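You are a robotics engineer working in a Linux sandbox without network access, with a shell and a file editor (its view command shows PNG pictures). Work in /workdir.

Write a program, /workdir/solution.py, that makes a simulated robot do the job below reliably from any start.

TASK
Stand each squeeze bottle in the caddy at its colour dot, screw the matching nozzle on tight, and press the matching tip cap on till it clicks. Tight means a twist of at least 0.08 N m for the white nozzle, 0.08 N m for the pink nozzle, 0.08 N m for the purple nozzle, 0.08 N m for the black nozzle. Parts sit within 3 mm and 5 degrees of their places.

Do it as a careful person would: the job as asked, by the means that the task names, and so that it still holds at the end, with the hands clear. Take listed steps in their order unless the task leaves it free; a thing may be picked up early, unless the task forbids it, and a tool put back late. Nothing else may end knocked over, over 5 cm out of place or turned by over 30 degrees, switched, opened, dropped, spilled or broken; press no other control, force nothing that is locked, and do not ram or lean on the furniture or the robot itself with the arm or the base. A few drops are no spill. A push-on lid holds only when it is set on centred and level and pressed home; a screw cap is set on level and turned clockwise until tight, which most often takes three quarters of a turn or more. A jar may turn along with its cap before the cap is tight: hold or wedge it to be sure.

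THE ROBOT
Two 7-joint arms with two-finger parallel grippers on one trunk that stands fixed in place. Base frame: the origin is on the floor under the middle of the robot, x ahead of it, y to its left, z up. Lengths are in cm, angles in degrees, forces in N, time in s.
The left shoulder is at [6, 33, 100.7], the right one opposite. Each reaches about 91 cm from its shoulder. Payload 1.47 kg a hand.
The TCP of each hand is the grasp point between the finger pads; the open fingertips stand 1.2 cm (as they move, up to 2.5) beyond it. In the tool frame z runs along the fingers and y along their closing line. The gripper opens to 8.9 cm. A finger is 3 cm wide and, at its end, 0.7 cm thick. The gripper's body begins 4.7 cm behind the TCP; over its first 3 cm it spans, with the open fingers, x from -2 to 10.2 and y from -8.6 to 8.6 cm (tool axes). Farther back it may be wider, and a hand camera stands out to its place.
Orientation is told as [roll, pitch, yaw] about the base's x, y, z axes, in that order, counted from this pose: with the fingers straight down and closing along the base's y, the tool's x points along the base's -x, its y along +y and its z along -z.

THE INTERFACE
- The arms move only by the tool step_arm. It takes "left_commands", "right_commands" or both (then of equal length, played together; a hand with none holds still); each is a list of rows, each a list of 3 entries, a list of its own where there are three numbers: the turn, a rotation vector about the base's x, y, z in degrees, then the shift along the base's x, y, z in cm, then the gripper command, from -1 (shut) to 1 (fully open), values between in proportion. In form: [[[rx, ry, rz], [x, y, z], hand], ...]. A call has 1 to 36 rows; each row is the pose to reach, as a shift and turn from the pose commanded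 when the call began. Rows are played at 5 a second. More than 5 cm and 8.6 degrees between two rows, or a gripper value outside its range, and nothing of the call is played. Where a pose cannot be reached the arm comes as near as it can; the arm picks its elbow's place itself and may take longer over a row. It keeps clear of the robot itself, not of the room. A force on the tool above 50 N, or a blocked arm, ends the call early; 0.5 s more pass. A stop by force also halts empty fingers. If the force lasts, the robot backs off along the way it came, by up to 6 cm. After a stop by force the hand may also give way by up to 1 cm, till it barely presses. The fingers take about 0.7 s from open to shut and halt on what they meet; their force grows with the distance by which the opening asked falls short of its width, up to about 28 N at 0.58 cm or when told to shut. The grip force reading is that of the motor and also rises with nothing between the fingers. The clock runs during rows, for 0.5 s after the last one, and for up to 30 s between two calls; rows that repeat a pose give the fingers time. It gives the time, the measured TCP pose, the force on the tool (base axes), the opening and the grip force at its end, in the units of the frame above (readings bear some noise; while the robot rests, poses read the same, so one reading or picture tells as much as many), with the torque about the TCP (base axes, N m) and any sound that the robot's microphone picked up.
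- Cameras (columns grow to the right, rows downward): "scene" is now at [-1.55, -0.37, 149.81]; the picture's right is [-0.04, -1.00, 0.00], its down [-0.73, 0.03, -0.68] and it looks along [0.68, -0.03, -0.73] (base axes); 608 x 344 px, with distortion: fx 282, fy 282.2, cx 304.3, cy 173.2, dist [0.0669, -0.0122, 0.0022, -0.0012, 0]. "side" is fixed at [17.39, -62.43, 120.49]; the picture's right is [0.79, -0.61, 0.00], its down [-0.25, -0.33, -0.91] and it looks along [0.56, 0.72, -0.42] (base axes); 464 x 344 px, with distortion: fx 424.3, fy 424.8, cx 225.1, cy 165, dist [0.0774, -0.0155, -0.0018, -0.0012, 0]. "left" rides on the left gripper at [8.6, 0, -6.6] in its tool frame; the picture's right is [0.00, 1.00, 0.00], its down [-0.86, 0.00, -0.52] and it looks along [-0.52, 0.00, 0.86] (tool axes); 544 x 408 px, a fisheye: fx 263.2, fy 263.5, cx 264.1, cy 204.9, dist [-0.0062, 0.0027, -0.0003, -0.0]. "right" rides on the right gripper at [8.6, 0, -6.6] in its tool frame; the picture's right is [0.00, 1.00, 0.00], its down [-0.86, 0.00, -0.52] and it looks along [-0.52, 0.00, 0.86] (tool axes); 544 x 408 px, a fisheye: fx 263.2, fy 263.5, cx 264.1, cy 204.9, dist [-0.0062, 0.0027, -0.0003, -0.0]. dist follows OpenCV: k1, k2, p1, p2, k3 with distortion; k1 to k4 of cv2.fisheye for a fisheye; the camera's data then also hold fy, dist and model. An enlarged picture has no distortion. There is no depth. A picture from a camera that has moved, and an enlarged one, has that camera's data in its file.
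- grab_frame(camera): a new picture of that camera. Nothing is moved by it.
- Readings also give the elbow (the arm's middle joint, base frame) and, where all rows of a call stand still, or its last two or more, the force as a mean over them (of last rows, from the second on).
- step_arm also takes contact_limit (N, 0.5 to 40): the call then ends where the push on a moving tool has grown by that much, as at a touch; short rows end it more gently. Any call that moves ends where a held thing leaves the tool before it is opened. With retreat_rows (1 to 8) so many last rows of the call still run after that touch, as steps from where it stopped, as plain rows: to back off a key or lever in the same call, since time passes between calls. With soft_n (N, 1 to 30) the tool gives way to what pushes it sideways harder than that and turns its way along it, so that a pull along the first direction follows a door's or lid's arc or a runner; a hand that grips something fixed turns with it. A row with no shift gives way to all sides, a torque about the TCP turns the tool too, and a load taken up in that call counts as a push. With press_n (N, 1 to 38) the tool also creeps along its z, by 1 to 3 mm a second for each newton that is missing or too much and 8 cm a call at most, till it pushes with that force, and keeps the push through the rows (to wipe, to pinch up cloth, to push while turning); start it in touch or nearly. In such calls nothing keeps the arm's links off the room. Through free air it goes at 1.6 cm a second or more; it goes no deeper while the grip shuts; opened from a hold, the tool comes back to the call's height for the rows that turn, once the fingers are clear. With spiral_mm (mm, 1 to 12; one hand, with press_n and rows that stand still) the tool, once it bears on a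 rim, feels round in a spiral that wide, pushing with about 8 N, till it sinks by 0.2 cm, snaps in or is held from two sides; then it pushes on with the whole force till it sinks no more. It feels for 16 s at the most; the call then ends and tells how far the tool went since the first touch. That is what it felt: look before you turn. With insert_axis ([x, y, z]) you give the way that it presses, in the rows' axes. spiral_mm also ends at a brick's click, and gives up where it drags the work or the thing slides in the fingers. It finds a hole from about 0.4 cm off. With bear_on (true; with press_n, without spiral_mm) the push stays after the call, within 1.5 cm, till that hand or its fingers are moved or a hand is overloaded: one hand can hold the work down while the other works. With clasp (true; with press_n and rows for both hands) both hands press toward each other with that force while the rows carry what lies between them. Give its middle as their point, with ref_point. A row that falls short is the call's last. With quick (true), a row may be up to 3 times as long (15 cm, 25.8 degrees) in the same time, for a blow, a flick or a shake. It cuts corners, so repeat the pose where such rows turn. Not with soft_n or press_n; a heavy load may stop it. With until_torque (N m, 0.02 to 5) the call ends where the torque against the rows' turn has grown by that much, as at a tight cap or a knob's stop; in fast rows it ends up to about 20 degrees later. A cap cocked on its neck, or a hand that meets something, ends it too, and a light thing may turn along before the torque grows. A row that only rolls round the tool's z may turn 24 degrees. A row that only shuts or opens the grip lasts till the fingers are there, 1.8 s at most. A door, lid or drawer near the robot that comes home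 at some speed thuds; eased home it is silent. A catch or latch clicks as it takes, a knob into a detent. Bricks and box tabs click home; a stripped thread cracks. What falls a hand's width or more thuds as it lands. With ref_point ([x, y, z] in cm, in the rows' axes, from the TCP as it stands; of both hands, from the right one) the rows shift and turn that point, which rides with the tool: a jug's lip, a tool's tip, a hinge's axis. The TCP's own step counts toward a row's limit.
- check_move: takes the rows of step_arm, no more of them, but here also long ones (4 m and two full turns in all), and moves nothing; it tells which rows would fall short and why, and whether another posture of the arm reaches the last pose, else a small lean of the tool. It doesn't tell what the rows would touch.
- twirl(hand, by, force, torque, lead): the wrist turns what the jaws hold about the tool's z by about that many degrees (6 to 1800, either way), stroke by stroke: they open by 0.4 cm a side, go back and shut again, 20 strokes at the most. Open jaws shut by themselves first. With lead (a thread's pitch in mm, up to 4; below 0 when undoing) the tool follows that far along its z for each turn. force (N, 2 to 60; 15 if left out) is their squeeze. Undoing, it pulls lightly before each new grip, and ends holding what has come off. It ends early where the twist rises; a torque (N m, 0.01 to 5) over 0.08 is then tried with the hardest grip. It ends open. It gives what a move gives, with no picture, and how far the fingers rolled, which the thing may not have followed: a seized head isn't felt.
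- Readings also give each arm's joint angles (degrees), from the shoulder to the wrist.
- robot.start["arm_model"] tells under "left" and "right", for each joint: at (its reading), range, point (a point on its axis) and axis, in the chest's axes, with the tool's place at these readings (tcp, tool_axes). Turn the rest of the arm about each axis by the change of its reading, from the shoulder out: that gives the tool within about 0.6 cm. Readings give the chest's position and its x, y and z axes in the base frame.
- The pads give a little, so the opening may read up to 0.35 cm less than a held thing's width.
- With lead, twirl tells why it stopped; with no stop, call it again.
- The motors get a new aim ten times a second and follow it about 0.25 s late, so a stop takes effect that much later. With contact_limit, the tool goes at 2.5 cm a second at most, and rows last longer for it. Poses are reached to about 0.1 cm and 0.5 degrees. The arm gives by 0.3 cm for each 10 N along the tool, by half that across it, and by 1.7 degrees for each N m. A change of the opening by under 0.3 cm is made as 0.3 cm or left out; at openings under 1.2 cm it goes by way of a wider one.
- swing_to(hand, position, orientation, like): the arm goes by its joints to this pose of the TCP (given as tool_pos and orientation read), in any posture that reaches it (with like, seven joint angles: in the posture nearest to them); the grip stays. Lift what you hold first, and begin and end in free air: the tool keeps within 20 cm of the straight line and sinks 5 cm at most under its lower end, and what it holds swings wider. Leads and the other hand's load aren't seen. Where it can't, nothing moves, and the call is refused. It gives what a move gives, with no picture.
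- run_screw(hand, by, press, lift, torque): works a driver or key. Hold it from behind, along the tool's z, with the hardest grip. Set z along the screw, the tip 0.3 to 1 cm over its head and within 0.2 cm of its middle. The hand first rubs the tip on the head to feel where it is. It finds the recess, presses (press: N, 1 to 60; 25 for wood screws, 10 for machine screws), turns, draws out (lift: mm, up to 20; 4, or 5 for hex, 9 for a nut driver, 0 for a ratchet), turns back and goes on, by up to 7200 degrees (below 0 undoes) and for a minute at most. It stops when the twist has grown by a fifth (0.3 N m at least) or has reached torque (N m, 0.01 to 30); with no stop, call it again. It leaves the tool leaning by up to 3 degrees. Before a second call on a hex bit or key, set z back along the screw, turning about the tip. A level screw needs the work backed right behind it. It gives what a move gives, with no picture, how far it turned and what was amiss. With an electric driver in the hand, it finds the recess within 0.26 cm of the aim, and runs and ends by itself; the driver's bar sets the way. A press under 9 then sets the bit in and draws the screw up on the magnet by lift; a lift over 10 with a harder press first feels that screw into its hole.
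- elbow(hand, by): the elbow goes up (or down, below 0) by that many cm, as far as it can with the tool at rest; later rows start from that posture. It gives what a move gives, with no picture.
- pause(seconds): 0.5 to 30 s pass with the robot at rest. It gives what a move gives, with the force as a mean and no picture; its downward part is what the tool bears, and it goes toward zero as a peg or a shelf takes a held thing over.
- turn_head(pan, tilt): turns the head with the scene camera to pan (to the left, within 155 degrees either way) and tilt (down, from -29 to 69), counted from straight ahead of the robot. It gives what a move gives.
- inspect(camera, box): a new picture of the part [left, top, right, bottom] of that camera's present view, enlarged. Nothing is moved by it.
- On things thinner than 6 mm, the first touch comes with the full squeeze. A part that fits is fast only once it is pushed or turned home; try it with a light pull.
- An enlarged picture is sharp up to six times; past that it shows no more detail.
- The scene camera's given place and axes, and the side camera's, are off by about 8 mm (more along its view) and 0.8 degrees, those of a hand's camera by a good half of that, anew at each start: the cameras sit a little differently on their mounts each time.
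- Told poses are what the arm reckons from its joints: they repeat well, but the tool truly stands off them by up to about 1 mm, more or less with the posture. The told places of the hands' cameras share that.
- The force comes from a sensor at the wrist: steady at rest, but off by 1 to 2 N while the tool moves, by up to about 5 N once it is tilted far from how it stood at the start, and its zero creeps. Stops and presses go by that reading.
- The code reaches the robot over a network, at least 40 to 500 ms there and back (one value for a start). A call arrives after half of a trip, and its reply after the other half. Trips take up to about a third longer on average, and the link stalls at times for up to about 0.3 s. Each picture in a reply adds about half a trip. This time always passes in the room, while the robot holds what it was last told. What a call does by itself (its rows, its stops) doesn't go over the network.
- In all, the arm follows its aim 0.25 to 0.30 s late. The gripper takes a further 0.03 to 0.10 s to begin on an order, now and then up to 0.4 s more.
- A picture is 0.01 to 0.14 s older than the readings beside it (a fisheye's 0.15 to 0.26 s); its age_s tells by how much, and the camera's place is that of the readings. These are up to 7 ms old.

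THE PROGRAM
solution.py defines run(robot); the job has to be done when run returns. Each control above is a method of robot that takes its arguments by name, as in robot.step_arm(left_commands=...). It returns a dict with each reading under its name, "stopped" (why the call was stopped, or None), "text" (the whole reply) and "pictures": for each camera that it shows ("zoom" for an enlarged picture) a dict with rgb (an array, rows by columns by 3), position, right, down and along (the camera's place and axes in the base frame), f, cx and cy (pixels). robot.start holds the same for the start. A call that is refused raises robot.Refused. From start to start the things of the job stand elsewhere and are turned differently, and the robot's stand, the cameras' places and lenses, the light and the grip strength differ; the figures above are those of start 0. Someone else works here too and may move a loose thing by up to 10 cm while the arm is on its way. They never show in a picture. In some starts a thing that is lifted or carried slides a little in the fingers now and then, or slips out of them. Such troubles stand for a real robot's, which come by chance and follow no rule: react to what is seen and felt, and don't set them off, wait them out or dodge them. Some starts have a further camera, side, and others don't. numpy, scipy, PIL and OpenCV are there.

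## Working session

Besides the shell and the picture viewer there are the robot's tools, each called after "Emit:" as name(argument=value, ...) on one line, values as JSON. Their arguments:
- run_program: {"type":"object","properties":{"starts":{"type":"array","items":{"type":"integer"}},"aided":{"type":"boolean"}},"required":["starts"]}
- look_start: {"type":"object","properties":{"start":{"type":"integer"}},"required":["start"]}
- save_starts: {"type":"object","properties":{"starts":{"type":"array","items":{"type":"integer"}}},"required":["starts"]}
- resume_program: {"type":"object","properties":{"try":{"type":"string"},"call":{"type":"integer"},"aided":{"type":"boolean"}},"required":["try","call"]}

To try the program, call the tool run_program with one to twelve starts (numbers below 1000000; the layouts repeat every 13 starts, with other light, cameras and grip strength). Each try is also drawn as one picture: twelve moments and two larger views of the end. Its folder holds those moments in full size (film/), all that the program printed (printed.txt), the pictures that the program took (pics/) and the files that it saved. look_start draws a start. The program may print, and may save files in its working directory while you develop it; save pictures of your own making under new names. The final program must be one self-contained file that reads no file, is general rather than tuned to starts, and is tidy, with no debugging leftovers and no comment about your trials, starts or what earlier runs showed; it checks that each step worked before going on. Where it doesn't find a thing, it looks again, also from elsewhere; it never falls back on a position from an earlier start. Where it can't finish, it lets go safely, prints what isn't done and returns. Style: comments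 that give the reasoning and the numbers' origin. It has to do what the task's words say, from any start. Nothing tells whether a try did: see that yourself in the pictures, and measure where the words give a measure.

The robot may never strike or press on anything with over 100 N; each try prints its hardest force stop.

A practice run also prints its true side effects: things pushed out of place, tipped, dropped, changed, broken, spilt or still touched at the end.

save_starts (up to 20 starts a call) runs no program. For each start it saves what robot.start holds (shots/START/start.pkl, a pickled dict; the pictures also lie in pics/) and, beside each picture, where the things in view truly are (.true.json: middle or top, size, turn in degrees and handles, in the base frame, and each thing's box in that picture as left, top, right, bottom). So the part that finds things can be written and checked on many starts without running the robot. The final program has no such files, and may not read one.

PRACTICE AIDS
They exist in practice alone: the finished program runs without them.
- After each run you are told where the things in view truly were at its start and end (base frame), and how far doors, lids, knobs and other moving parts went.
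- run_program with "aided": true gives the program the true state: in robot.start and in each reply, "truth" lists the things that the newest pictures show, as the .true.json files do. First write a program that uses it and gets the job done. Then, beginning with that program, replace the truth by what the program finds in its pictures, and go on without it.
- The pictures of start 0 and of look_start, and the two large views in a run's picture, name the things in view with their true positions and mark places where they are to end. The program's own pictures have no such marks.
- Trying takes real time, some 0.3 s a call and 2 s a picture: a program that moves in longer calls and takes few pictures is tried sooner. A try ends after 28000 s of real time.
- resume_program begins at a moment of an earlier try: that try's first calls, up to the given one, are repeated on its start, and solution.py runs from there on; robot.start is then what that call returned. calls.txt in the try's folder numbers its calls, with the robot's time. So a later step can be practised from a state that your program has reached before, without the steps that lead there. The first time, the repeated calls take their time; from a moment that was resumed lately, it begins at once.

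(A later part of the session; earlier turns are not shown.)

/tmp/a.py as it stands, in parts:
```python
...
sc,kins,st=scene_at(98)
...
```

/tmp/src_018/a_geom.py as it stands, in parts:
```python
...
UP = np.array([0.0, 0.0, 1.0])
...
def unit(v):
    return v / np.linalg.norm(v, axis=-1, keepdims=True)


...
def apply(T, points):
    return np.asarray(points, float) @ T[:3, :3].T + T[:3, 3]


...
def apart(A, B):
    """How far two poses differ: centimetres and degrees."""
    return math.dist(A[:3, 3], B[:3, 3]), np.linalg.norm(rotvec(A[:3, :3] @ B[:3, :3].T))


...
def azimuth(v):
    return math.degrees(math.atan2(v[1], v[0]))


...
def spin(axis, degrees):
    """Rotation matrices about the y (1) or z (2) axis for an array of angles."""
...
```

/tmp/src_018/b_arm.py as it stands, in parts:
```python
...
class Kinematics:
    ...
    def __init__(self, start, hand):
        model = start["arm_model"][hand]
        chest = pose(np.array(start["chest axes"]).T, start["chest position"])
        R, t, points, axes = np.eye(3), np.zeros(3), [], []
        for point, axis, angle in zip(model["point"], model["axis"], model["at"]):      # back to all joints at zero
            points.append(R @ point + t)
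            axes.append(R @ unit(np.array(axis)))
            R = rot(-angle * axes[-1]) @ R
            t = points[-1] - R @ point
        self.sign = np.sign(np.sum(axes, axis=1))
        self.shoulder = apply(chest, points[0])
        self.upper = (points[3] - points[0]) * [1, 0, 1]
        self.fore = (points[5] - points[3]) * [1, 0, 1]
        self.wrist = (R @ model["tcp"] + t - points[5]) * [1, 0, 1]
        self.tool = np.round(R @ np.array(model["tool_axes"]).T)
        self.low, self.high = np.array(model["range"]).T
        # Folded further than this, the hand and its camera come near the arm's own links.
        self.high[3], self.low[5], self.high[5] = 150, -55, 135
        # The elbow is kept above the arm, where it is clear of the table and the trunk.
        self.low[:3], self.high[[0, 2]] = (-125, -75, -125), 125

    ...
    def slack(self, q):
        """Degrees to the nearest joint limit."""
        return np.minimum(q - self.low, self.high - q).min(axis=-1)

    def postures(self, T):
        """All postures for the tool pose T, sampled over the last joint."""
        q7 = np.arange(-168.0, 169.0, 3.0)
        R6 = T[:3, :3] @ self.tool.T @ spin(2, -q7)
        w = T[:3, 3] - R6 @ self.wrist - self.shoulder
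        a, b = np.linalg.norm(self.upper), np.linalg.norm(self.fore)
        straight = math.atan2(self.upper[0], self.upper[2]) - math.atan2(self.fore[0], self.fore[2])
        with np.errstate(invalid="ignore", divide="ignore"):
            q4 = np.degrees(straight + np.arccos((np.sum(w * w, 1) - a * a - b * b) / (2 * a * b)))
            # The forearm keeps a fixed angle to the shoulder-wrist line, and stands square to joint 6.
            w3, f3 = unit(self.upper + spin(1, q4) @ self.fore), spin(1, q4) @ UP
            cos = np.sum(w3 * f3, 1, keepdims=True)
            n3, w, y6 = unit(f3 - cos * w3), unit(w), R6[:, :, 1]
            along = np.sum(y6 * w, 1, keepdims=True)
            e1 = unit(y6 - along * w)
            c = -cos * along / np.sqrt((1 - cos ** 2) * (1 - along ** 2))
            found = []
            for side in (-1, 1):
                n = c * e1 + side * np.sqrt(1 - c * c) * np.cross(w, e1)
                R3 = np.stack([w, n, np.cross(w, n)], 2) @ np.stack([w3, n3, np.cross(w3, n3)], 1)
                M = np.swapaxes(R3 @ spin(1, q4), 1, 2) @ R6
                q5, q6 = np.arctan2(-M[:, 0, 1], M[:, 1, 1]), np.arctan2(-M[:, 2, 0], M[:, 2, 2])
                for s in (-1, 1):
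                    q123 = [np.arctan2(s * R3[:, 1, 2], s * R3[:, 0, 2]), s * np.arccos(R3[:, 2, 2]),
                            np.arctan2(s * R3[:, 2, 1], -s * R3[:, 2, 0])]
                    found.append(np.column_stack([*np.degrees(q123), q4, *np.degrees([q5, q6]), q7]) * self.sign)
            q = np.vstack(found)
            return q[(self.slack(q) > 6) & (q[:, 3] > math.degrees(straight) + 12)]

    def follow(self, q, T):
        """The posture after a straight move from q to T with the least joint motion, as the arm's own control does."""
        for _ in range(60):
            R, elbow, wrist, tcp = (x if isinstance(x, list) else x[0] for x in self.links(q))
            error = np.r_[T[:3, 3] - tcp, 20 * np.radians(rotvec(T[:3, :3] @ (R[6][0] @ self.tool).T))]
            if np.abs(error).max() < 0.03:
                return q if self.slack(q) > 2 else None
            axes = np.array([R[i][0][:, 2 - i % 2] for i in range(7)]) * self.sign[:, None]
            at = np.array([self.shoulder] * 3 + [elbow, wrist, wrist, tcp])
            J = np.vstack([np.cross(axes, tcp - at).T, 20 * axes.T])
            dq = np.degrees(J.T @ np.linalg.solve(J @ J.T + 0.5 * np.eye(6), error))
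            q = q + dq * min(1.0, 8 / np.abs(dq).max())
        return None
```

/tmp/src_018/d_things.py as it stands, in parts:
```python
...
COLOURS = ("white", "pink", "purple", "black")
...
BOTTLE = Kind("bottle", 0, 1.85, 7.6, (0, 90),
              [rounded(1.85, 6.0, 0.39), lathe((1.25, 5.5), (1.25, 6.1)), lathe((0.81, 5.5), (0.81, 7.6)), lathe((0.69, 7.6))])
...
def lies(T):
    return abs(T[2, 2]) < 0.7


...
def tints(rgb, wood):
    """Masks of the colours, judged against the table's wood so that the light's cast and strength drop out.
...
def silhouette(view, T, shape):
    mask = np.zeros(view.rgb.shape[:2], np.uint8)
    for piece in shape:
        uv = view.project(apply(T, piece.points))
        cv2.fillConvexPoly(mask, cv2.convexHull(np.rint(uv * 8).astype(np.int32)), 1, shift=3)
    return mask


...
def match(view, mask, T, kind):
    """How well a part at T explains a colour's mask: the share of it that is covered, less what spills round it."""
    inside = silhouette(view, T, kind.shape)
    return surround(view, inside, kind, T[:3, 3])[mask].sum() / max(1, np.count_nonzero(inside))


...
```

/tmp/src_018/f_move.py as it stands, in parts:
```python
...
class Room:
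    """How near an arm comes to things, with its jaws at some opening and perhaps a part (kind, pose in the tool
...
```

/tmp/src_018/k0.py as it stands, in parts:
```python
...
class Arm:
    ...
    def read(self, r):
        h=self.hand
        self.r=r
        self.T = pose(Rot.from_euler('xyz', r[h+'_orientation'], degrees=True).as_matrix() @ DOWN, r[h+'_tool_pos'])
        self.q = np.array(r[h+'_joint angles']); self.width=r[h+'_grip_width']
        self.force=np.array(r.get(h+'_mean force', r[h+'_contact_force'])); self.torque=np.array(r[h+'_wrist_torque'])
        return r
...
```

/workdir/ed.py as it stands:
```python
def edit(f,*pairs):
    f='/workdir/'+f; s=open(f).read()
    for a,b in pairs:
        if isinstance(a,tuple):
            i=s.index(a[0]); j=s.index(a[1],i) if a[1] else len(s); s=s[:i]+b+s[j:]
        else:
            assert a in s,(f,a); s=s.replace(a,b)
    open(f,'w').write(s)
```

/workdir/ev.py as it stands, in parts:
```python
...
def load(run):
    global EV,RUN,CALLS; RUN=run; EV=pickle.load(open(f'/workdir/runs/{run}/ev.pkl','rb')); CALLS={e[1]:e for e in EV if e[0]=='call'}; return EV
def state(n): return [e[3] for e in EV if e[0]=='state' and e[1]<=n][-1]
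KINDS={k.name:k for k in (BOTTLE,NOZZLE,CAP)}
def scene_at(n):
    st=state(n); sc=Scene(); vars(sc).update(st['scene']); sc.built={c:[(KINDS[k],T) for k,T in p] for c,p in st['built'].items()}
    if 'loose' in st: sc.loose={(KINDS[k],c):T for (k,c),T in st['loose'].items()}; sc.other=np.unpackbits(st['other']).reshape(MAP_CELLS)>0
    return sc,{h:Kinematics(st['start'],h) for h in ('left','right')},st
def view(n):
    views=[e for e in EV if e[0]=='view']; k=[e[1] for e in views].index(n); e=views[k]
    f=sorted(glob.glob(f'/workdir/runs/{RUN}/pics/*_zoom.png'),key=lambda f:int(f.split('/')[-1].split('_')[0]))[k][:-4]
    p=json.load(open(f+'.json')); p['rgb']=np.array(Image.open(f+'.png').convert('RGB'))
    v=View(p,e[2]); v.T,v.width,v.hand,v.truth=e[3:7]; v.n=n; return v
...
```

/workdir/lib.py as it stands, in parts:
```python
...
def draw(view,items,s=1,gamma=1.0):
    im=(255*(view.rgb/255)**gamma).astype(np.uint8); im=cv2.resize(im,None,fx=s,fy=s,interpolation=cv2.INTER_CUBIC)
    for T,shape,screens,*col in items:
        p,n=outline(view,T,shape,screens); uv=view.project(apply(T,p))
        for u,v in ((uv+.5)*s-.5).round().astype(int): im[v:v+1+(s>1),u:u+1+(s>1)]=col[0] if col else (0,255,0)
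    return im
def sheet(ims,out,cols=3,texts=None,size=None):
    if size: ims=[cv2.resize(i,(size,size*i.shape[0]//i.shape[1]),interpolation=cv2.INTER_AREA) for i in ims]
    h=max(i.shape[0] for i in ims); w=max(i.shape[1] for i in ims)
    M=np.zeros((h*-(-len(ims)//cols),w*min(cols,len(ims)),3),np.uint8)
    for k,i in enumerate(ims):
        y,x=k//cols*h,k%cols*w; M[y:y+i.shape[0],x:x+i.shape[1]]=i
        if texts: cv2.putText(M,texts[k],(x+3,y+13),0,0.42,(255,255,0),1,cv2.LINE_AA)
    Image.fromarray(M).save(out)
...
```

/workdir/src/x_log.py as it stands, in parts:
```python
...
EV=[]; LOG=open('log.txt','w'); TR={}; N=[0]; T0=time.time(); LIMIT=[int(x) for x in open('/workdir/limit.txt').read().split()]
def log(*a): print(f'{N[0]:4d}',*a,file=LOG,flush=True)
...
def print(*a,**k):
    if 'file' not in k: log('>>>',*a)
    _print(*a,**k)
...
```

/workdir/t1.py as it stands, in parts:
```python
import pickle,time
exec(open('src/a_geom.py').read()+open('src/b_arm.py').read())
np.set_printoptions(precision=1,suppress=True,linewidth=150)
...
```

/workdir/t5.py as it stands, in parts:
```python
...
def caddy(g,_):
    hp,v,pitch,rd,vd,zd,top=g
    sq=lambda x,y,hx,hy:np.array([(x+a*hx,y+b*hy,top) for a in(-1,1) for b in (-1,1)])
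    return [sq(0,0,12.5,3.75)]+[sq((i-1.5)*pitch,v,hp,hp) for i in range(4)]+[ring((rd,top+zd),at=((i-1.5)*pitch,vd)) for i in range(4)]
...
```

```bash
cd /workdir && cp -r src /tmp/src_pre5 && python - <<'E'
from ed import edit
edit('src/b_arm.py',(('    def postures(self, T):','    def follow('),'''    def solve(self, T, q7):
        """The four postures (4 by n by 7; NaN where there is none) for the tool pose T at each angle of the last joint."""
        R6 = T[:3, :3] @ self.tool.T @ spin(2, -q7)
        w = T[:3, 3] - R6 @ self.wrist - self.shoulder
        a, b = np.linalg.norm(self.upper), np.linalg.norm(self.fore)
        with np.errstate(invalid="ignore", divide="ignore"):
            q4 = self.straight + np.degrees(np.arccos((np.sum(w * w, 1) - a * a - b * b) / (2 * a * b)))
            # The forearm keeps a fixed angle to the shoulder-wrist line, and stands square to joint 6.
            w3, f3 = unit(self.upper + spin(1, q4) @ self.fore), spin(1, q4) @ UP
            cos = np.sum(w3 * f3, 1, keepdims=True)
            n3, w, y6 = unit(f3 - cos * w3), unit(w), R6[:, :, 1]
            along = np.sum(y6 * w, 1, keepdims=True)
            e1 = unit(y6 - along * w)
            c = -cos * along / np.sqrt((1 - cos ** 2) * (1 - along ** 2))
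            found = []
            for side in (-1, 1):
                n = c * e1 + side * np.sqrt(1 - c * c) * np.cross(w, e1)
                R3 = np.stack([w, n, np.cross(w, n)], 2) @ np.stack([w3, n3, np.cross(w3, n3)], 1)
                M = np.swapaxes(R3 @ spin(1, q4), 1, 2) @ R6
                q5, q6 = np.arctan2(-M[:, 0, 1], M[:, 1, 1]), np.arctan2(-M[:, 2, 0], M[:, 2, 2])
                for s in (-1, 1):
                    q123 = [np.arctan2(s * R3[:, 1, 2], s * R3[:, 0, 2]), s * np.arccos(R3[:, 2, 2]),
                            np.arctan2(s * R3[:, 2, 1], -s * R3[:, 2, 0])]
                    found.append(np.column_stack([*np.degrees(q123), q4, *np.degrees([q5, q6]), q7]) * self.sign)
        return np.array(found)

    def postures(self, T):
        """The usable postures for the tool pose T, some 6 degrees apart."""
        q7 = np.arange(-168.0, 169.0, 3.0)
        q = self.solve(T, q7)
        usable = self.slack(q) > 6
        if usable.any():
            # Where the other joints move much faster than the last one, it has to be sampled more finely.
            coarse = ~(np.abs(np.diff(q, axis=1)).max(-1) < 8) & (usable[:, 1:] | usable[:, :-1])
            q = self.solve(T, np.union1d(q7, q7[:-1][coarse.any(0), None] + np.arange(0.1, 3, 0.1)))
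        q = q[(self.slack(q) > 6) & (q[..., 3] > self.straight + 12)]
        return q[np.unique(np.cumsum(np.abs(np.diff(q, axis=0, prepend=0)).max(1)) // 6, return_index=True)[1]]

'''),
('''        self.tool = np.round(''','''        self.straight = azimuth(self.upper[[2, 0]]) - azimuth(self.fore[[2, 0]])        # joint 4 with the arm stretched
        self.tool = np.round('''))
E
cat > /tmp/b.py <<'E'
exec(open('/tmp/a.py').read().split("_al=Room.along")[0])
t=time.time()
for i in range(200): kins['right'].postures(T)
print((time.time()-t)/200)
E
OMP_NUM_THREADS=1 python /tmp/b.py | tail -9 | cut -c1-300; cat t9.py
```

```text
1 [(np.float64(0.2928958358667336), array([ 32.84,  37.23,  -2.93,  91.08, -68.29,  20.91,  88.2 ])), (np.float64(2.127849964778177), array([ 15.07,  39.24,  21.28,  89.99, -82.91,  31.07,  92.1 ])), (np.float64(3.9841881582627128), array([  2.5 ,  44.23,  39.84,  89.87, -93.  ,  40.18,  92.5 ])), (
[array([ 39.45,  45.77,  14.54,  82.3 , -76.14,  47.09, 104.5 ]), array([ 32.84,  37.23,  -2.93,  91.08, -68.29,  20.91,  88.2 ])]
[[ 46.62  55.09  19.29  69.94 -75.59  59.12 106.9 ]
 [ 42.82  56.46  26.16  69.74 -80.72  62.34 107.5 ]
 [ 49.89  54.25  13.55  70.16 -71.27  56.52 106.2 ]
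 [ 39.84  57.87  31.79  69.64 -84.95  65.1  107.8 ]
 [ 53.62  53.63   7.19  70.47 -66.4   53.75 105.2 ]
 [ 35.05  60.94  41.42  69.61 -92.32  70.04 107.9 ]] [ 2.51  4.36  8.25  9.99 14.61 19.62] 44
0.0014081597328186035
exec(open('lib.py').read())
def layout(s):
    th={}
    for f in glob.glob(f'shots/{s}/pics/*.true.json'):
        for t in json.load(open(f))['things']: th.setdefault(t['name'],[]).append(t)
    return th
def park_pose(h):
    s=1 if h=='left' else -1; return pose(tool_axes(20*s,15),[33,48*s,110])
def sim(s,seed):
    rng=np.random.default_rng(seed); st=pickle.load(open(f'shots/{s}/start.pkl','rb')); th=layout(s)
    kins={h:Kinematics(st,h) for h in ('right','left')}; sc=Scene(); cup=max(th['green dosing cup'],key=lambda t:t['centre'][1])['centre']
    sc.front=cup[0]-6.2; sc.left=cup[1]+52.3; c=th['bottle caddy'][0]; sc.caddy=pose(rot(UP*c['yaw']),[*c['centre'][:2],74]); sc.pocket=dict(zip(COLOURS,range(4))); sc.leaflet=pose(rot(UP*-90),[c['centre'][0]+7,c['centre'][1],74])
    fixed=[region(cup[0]-2.5,cup[0]+2.5,-90,cup[1]+2.5,78.7),region(cup[0]+4.5,cup[0]+11,-90,cup[1]-1,78.7),region(cup[0]+13,cup[0]+36,-90,cup[1]-.5,78.7)]
    parts={}
    for k,n in ((BOTTLE,'squeeze bottle'),(NOZZLE,'nozzle'),(CAP,'tip cap')):
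        for col in COLOURS:
            t=th[f'{col} {n}'][0]; parts[k,col]=k.resting(t['centre'],t['yaw']+180*rng.integers(2)*(t['tilt']>45),0 if t['tilt']<45 else 90)
    def refresh():
        sc.loose=dict(parts)
        sc.litter=fixed
    P=Planner(sc,kins); refresh(); q={h:Room(kins[h],sc.blocks(),8.9).stances([park_pose(h)])[0][1] for h in kins}; log=[]; at='right'
    def go(h,goal,stances,opening,blocks,held=None):
        t=time.time(); room=Room(kins[h],blocks,opening,held); hops=room.route(q[h],goal,stances,held is not None)
        if hops is None: q[h]=stances[0][1]; return 'NOROUTE'
        tcp=kins[h].links(np.array(hops))[3]; z0=max(kins[h].links(q[h])[3][0,2],goal[2,3]); q[h]=hops[-1]
        return f'{len(hops)}'+(f'^{tcp[:,2].max()-z0:.0f}' if held and tcp[:,2].max()-z0>1.5 else '')
    def use(h):
        nonlocal at
        if h!=at:
            r=go(at,park_pose(at),Room(kins[at],sc.blocks(),8.9).stances([park_pose(at)]),5,sc.blocks()); at=h
            if r=='NOROUTE': log.append('NOPARK')
    for k in (BOTTLE,NOZZLE,CAP):
        todo=list(COLOURS); n=0
        while todo and n<9:
            n+=1; refresh(); t=time.time(); bl={c:sc.blocks(taking=(k,c)) for c in todo}
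            plans={c:P.direct(k,c,parts[k,c],bl[c],at) for c in todo}; c=min(todo,key=lambda c:plans[c][0]); T=parts[k,c]
            if plans[c][0]<math.inf:
                cost,h,tool,op,stn=plans[c]; use(h); r1=go(h,shifted(tool,UP*HOVER),stn,op,sc.blocks()); grip=pinched(k,tool,T)
                del parts[k,c]; refresh(); q[h]=kins[h].follow(q[h],shifted(tool,UP*3)); pl=P.placings(h,k,c,grip)
                for goal,stn in sorted(pl,key=lambda w:effort(q[h],w[1]))[:1]:
                    q0=q[h]; ps=approach(goal@np.linalg.inv(grip)); r2=go(h,ps[0],stn,2*k.radius,sc.blocks(),(k,grip))
                    if r2!='NOROUTE': break
                    q[h]=q0
                for T2 in ps[1:3]: q[h]=kins[h].follow(q[h],T2) if r2!='NOROUTE' else q[h]
                sc.built[c].append((k,goal)); todo.remove(c); lam=math.degrees(math.acos(-grip[2,2]))
                log.append(f'{c[:2]}{k.name[0]}:{h[0]}{cost:.0f}/l{lam:.0f}/{r1},{r2}'+('n' if op<2*k.radius+1 else ''))
                if k is NOZZLE:
                    r=P.strokes(c,goal[:3,3]-UP*.6,h)
                    if not r: log.append('NOSTROKE')
                    else:
                        h,lean,az,sw,stn=r; use(h); log.append(f'[{h[0]} l{lean} {az}>{sw} {go(h,shifted(pinch(NOZZLE,goal[:3,3]-UP*.6,az,lean),UP*HOVER),stn,3.6,sc.blocks())}]')
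                    sc.built[c][-1]=(k,shifted(goal,-UP*.75))
            else:
                for c in todo:
                    r=P.detour(k,c,parts[k,c],bl[c])
                    if r: break
                if not r: log.append(f'STUCK {k.name} {todo}'); break
                h,tool,op,stn,rest=r; use(h); r1=go(h,shifted(tool,UP*HOVER),stn,op,sc.blocks()); grip=pinched(k,tool,parts[k,c]); q[h]=kins[h].follow(q[h],shifted(tool,UP*3))
                tl,stn=min(P.settings(h,k,rest,grip,bl[c]),key=lambda w:effort(q[h],w[1]))
                r2=go(h,shifted(tl,UP*HOVER),stn,2*k.radius,bl[c],(k,grip)); parts[k,c]=rest
                log.append(f'MOVE {c[:2]}{k.name[0]}:{h[0]}/{r1},{r2}/{time.time()-t:.0f}s')
    return log
if __name__=='__main__':
    for s in map(int,sys.argv[2:]):
        t=time.time(); log=sim(s,int(sys.argv[1])); print(s,f'{time.time()-t:.0f}s',' '.join(log),flush=True)
```

```bash
cd /workdir && (OMP_NUM_THREADS=1 python t9.py 5 0 1 2 3 4 5 6 7 8 9 10 11 12 > /tmp/t9.txt 2>&1 &) ; cat > /tmp/c.py <<'E'
exec(open('/workdir/ev.py').read())
load('018_start112')
seen=set()
for e in EV:
    if e[0]=='view':
        b=CALLS[e[1]][3]['box']; k=(b[2]-b[0])//12
        if k not in seen:
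            seen.add(k); v=view(e[1]); h=(b[2]-b[0])/2
            print(e[1],b,v.rgb.shape,'f %.0f'%v.f,v.centre,'half %.1f deg'%math.degrees(h/263),'shown %.1f'%math.degrees(math.atan(272/v.f)))
for s in range(112,124):
    load(f'018_start{s}'); sc,_,_=scene_at(200); print(s,sc.front,sc.left,sc.caddy[:2,3],sc.leaflet[:2,3])
E
OMP_NUM_THREADS=1 python /tmp/c.py
```

```text
20 [80, 235, 200, 355] (544, 544, 3) f 738 [728.  -67.9] half 13.1 deg shown 20.2
24 [165, 215, 365, 355] (544, 544, 3) f 598 [269.   56.3] half 21.8 deg shown 24.4
31 [76, 0, 456, 380] (544, 544, 3) f 221 [267.2 305.8] half 41.4 deg shown 50.9
32 [270, 60, 371, 161] (544, 544, 3) f 1113 [-11.  731.1] half 11.0 deg shown 13.7
33 [92, 5, 184, 97] (544, 544, 3) f 732 [770.2 872.9] half 10.0 deg shown 20.4
42 [186, 205, 346, 365] (544, 544, 3) f 750 [264.8  -0.6] half 17.4 deg shown 19.9
51 [163, 184, 371, 391] (544, 544, 3) f 529 [263.   49.9] half 22.7 deg shown 27.2
64 [208, 134, 326, 252] (544, 544, 3) f 1163 [258.  328.4] half 12.9 deg shown 13.2
101 [183, 122, 354, 293] (544, 544, 3) f 774 [256.6 262.8] half 18.6 deg shown 19.4
203 [199, 197, 337, 336] (544, 544, 3) f 920 [255.8  28.1] half 15.0 deg shown 16.5
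311 [204, 198, 348, 343] (544, 544, 3) f 863 [224.7  23.4] half 15.7 deg shown 17.5
112 53.0 32.625 [82.96  4.03] [92.52  3.94]
113 47.875 32.625 [78.94  6.05] [86.23  5.94]
114 48.0 32.625 [77.05 11.83] [87.15 11.81]
115 48.125 32.625 [77.13  4.3 ] [86.77  4.31]
116 48.125 27.625 [78.12  6.04] [85.94  5.94]
117 48.0 22.625 [80.17 -9.22] [89.38 -0.06]
118 48.0 37.625 [79.56  9.96] [86.7  10.19]
119 48.0 37.625 [79.05  9.7 ] [86.83  9.69]
120 48.125 42.875 [80.87 17.76] [88.75 17.94]
121 52.875 27.5 [82.57  4.61] [89.59  4.31]
122 48.0 32.625 [76.92  4.97] [86.22  5.06]
123 48.0 22.875 [77.57 -3.05] [86.82 -3.06]
```

```bash
cd /workdir && cat > /tmp/d.py <<'E'
exec(open('/workdir/ev.py').read())
def tints2(rgb,wood,lim):
    r, light, b = np.moveaxis(np.log((rgb + 8) / (wood + 8)), -1, 0)
    red, blue = r - light, b - light
    grey = (blue - red > 0.16) & (blue < 0.42) & (np.abs(red + 0.09) < 0.16) & (blue > 0.06)
    m=tints(rgb,wood); m['black']=m['black']|(grey&(light<lim)); return m
rows={}
for run in sorted(glob.glob('runs/018_*')):
    load(run.split('/')[1])
    for e in EV:
        if e[0]=='rec' and e[5] is not None and e[4]>0.55:
            v=view(e[1]); k=KINDS[e[2]]; T=e[5]; mid=apply(T,k.middle)
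            ts=[t for t in v.truth if k.name in t['name'] and 'caddy' not in t['name'] and math.dist(t['centre'],mid)<0.8]
            if not ts: continue
            c=ts[0]['name'].split()[0]; wood0=state(e[1]+30)['wood']
            if wood0 is None: wood0=[x[3]['wood'] for x in EV if x[0]=='state' and x[3]['wood'] is not None][0]
            w=tints(v.smooth,wood0)['wood']; wood=np.median(v.smooth[w],axis=0) if w.mean()>.15 else wood0
            m=tints2(v.smooth,wood,-.3); m0=tints(v.smooth,wood)
            rows.setdefault((k.name,c,bool(lies(T))),[]).append([match(v,m[x],T,k) for x in COLOURS]+[match(v,m0['black'],T,k),e[4]])
for k,r in sorted(rows.items()):
    r=np.array(r); print(k,len(r),'min',r.min(0),'max',r.max(0))
E
OMP_NUM_THREADS=1 python /tmp/d.py; cat /tmp/t9.txt | cut -c1-420
```

```text
('bottle', 'black', False) 13 min [-0.02  0.    0.    0.55  0.52  0.64] max [0.18 0.   0.   0.87 0.84 0.74]
('bottle', 'black', True) 2 min [0.23 0.   0.   0.66 0.64 0.69] max [0.24 0.   0.   0.66 0.64 0.71]
('bottle', 'pink', False) 13 min [-0.06  0.66  0.   -0.07  0.    0.7 ] max [0.14 0.78 0.   0.01 0.   0.79]
('bottle', 'purple', False) 12 min [ 0.02 -0.01  0.68  0.01 -0.    0.73] max [0.2  0.   0.81 0.03 0.   0.8 ]
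('bottle', 'white', False) 12 min [0.82 0.   0.   0.   0.   0.73] max [0.96 0.   0.   0.07 0.   0.85]
('nozzle', 'black', True) 16 min [0.   0.   0.   0.77 0.69 0.82] max [0.12 0.   0.   0.88 0.87 0.89]
('nozzle', 'pink', False) 2 min [0.   0.4  0.   0.   0.   0.64] max [0.   0.41 0.   0.   0.   0.64]
('nozzle', 'pink', True) 12 min [-0.    0.85  0.    0.    0.    0.88] max [0.   0.94 0.   0.   0.   0.93]
('nozzle', 'purple', False) 2 min [0.   0.   0.91 0.   0.   0.84] max [0.   0.   0.92 0.   0.   0.85]
('nozzle', 'purple', True) 10 min [ 0.    0.    0.84  0.   -0.01  0.85] max [0.02 0.   0.92 0.01 0.01 0.93]
('nozzle', 'white', False) 3 min [0.87 0.   0.   0.   0.   0.64] max [0.95 0.   0.   0.   0.   0.76]
('nozzle', 'white', True) 12 min [ 0.89  0.    0.   -0.01  0.    0.75] max [0.95 0.   0.   0.06 0.01 0.86]
('tip cap', 'black', True) 19 min [0.   0.   0.   0.68 0.68 0.83] max [0.08 0.   0.   0.84 0.82 0.91]
('tip cap', 'pink', False) 1 min [0.   0.87 0.   0.   0.   0.92] max [0.   0.87 0.   0.   0.   0.92]
('tip cap', 'pink', True) 17 min [0.   0.83 0.   0.   0.   0.86] max [0.   0.91 0.   0.   0.   0.94]
('tip cap', 'purple', True) 14 min [-0.    0.    0.8  -0.    0.    0.87] max [0.02 0.   0.92 0.01 0.   0.95]
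('tip cap', 'white', False) 2 min [0.65 0.   0.   0.   0.   0.68] max [0.85 0.   0.   0.   0.   0.73]
('tip cap', 'white', True) 10 min [0.83 0.   0.   0.   0.   0.69] max [0.93 0.   0.   0.04 0.   0.85]
0 17s pib:r3/l48/3,1 whb:r5/l48/2,2 pub:r6/l48/3,2 blb:r8/l48/3,2 whn:r5/l48/2,2 [r l60 60>70 5] pin:r14/l60/3,3 [r l48 60>70 2] bln:l23/l78/4,4 [r l48 60>70 4] pun:l55/l90/4,6 [l l48 15>70 7] wht:l16/l90/3,11 blt:l19/l90/7,6 put:l21/l90/9,8 pit:l24/l90/20,9
1 15s blb:r5/l48/4,1 whb:l14/l48/3,2 pub:l4/l48/3,1 pib:l7/l48/3,2 whn:l15/l60/7,4 [l l48 60>70 7] pun:l15/l78/5,5 [l l48 30>70 4] pin:l15/l78/2,4 [l l48 45>70 2] bln:l35/l78/4,6 [l l48 15>70 8] put:l18/l90/2,3 blt:l17/l90/13,7 pit:r18/l90/4,4 wht:l29/l90/4,7
2 13s pub:r12/l48/3,1 blb:l15/l48/4,2 whb:l7/l48/2,2 pib:l10/l38/2,3 pin:l13/l78/2,4 [l l48 45>70 2] whn:l14/l78/3,4 [l l48 60>70 2] pun:l14/l78/4,5 [l l48 30>70 2] MOVE bln:r/3,1/1s bln:r14/l78/1,5 [r l48 60>70 7] put:l19/l90/2,3 blt:l20/l90/15,8 pit:l14/l90/5,5 wht:l27/l90/6,6
3 18s whb:l11/l48/3,2^3 pub:l4/l48/2,1 blb:l6/l48/4,2 pib:l10/l48/3,2 whn:l4/l48/2,1 [l l48 60>70 2] bln:l12/l78/2,4 [l l48 30>70 3] pin:l14/l60/5,4 [l l48 0>70 3] pun:l14/l60/4,5 [l l48 45>70 6] blt:l4/l48/3,2 put:l18/l90/4,6 wht:l24/l90/10,9 pit:l34/l90/8,9^5
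4 20s pub:r5/l48/3,1 pib:r15/l68/3,1 whb:l19/l48/6,3 blb:l14/l48/5,2 pin:l14/l60/5,4 [l l48 30>70 4] whn:l15/l60/7,4 [l l36 30>70 4] bln:r20/l70/3,4 [r l48 45>70 6] pun:l30/l90/4,3 [l l48 15>70 6] wht:l4/l48/4,1 put:l13/l90/2,5 pit:l14/l90/6,5 blt:l17/l90/8,7
```

```bash
cd /workdir && grep -h " rec " runs/018_*/log.txt | grep "nozzle \[.*0\.64 pink" ; grep -l "nozzle \[.*0\.64 pink" runs/018_*/log.txt; cat > /tmp/e.py <<'E'
exec(open('/workdir/ev.py').read())
ims=[];tx=[]
for run in sorted(glob.glob('runs/018_*')):
    load(run.split('/')[1])
    for e in EV:
        if e[0]=='rec' and e[5] is not None and 0.54<e[4]<0.70:
            v=view(e[1]); k=KINDS[e[2]]; T=e[5]
            key=f'{run[-3:]} {k.name} {e[4]:.2f}'
            if key[:-1] not in [t[:-1] for t in tx]:
                ims.append(draw(v,[(T,k.shape,[])],1)); tx.append(key)
print(len(ims)); sheet(ims[:24],'v/m.png',6,tx,272)
E
OMP_NUM_THREADS=1 python /tmp/e.py
```

```text
 185    rec 185 nozzle [59.62  3.62 75.4 ] 0.64 pink nozzle err [ 0.16 -0.07  0.05] tilt 0.0/0 yaw 10.0
 288    rec 288 nozzle [59.5   3.62 75.4 ] 0.64 pink nozzle err [ 0.15 -0.05  0.05] tilt 0.0/0 yaw 10.0
runs/018_start122/log.txt
14
```

View /workdir/v/m.png

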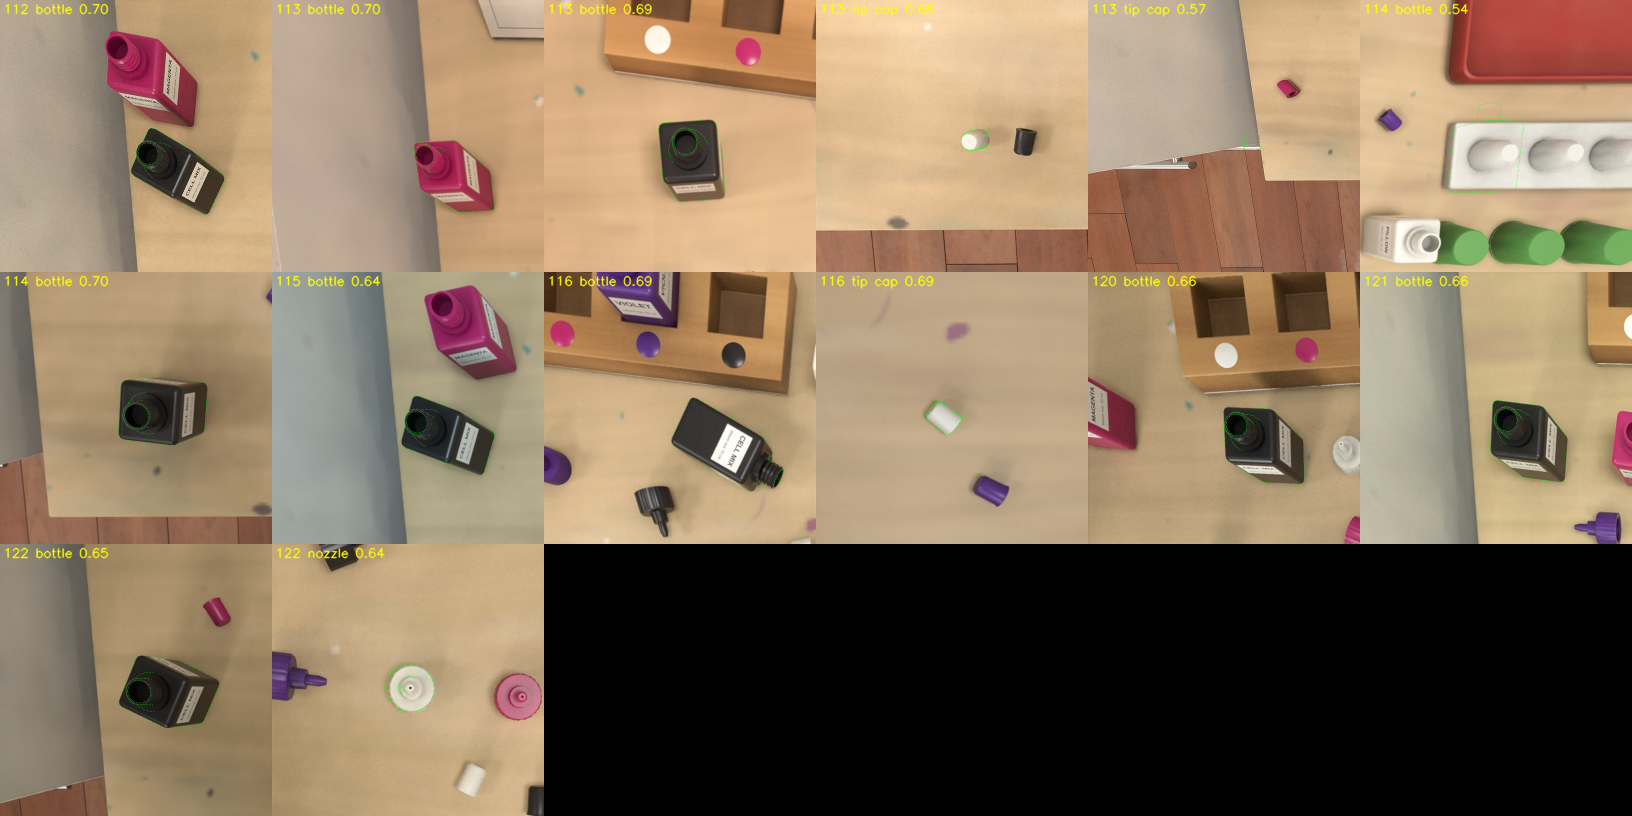

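```bash
cd /workdir && cat > /tmp/f.py <<'E'
exec(open('/workdir/ev.py').read())
rows={}
for run in sorted(glob.glob('runs/018_*')):
    load(run.split('/')[1])
    for e in EV:
        if e[0]=='rec' and e[5] is not None and e[4]>0.6:
            v=view(e[1]); k=KINDS[e[2]]; T=e[5]; mid=apply(T,k.middle)
            ts=[t for t in v.truth if k.name in t['name'] and 'caddy' not in t['name'] and math.dist(t['centre'],mid)<0.8]
            if not ts or k is BOTTLE: continue
            c=ts[0]['name'].split()[0]
            if c not in('pink','purple'): continue
            wood0=[x[3]['wood'] for x in EV if x[0]=='state' and x[3]['wood'] is not None][0]
            w=tints(v.smooth,wood0)['wood']; wood=np.median(v.smooth[w],axis=0) if w.mean()>.15 else wood0
            ins=cv2.erode(silhouette(v,T,k.shape),np.ones((7,7)))>0
            r,l,b=np.log((v.smooth[ins]+8)/(wood+8)).T
            P=np.percentile(np.c_[r-l,b-l,l],[10,50,90],axis=0)
            if not lies(T) or P[0,0]<.4 and c=='pink' or P[0,1]<.48 and c=='purple': print(run[-3:],e[1],c,k.name,lies(T),'red',P[:,0],'blue',P[:,1],'light',P[:,2])
E
OMP_NUM_THREADS=1 python /tmp/f.py
```

```text
115 184 purple nozzle False red [0.26 0.31 0.37] blue [0.63 0.71 0.77] light [-1.24 -1.07 -0.99]
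115 569 pink tip cap False red [0.91 1.08 1.12] blue [0.42 0.71 0.74] light [-1.5  -1.32 -1.28]
116 210 purple nozzle False red [0.19 0.23 0.29] blue [0.75 0.87 0.92] light [-1.12 -0.98 -0.92]
122 185 pink nozzle False red [0.26 0.34 0.57] blue [0.36 0.4  0.47] light [-0.78 -0.41 -0.31]
122 288 pink nozzle False red [0.26 0.34 0.58] blue [0.35 0.4  0.47] light [-0.79 -0.41 -0.32]
```

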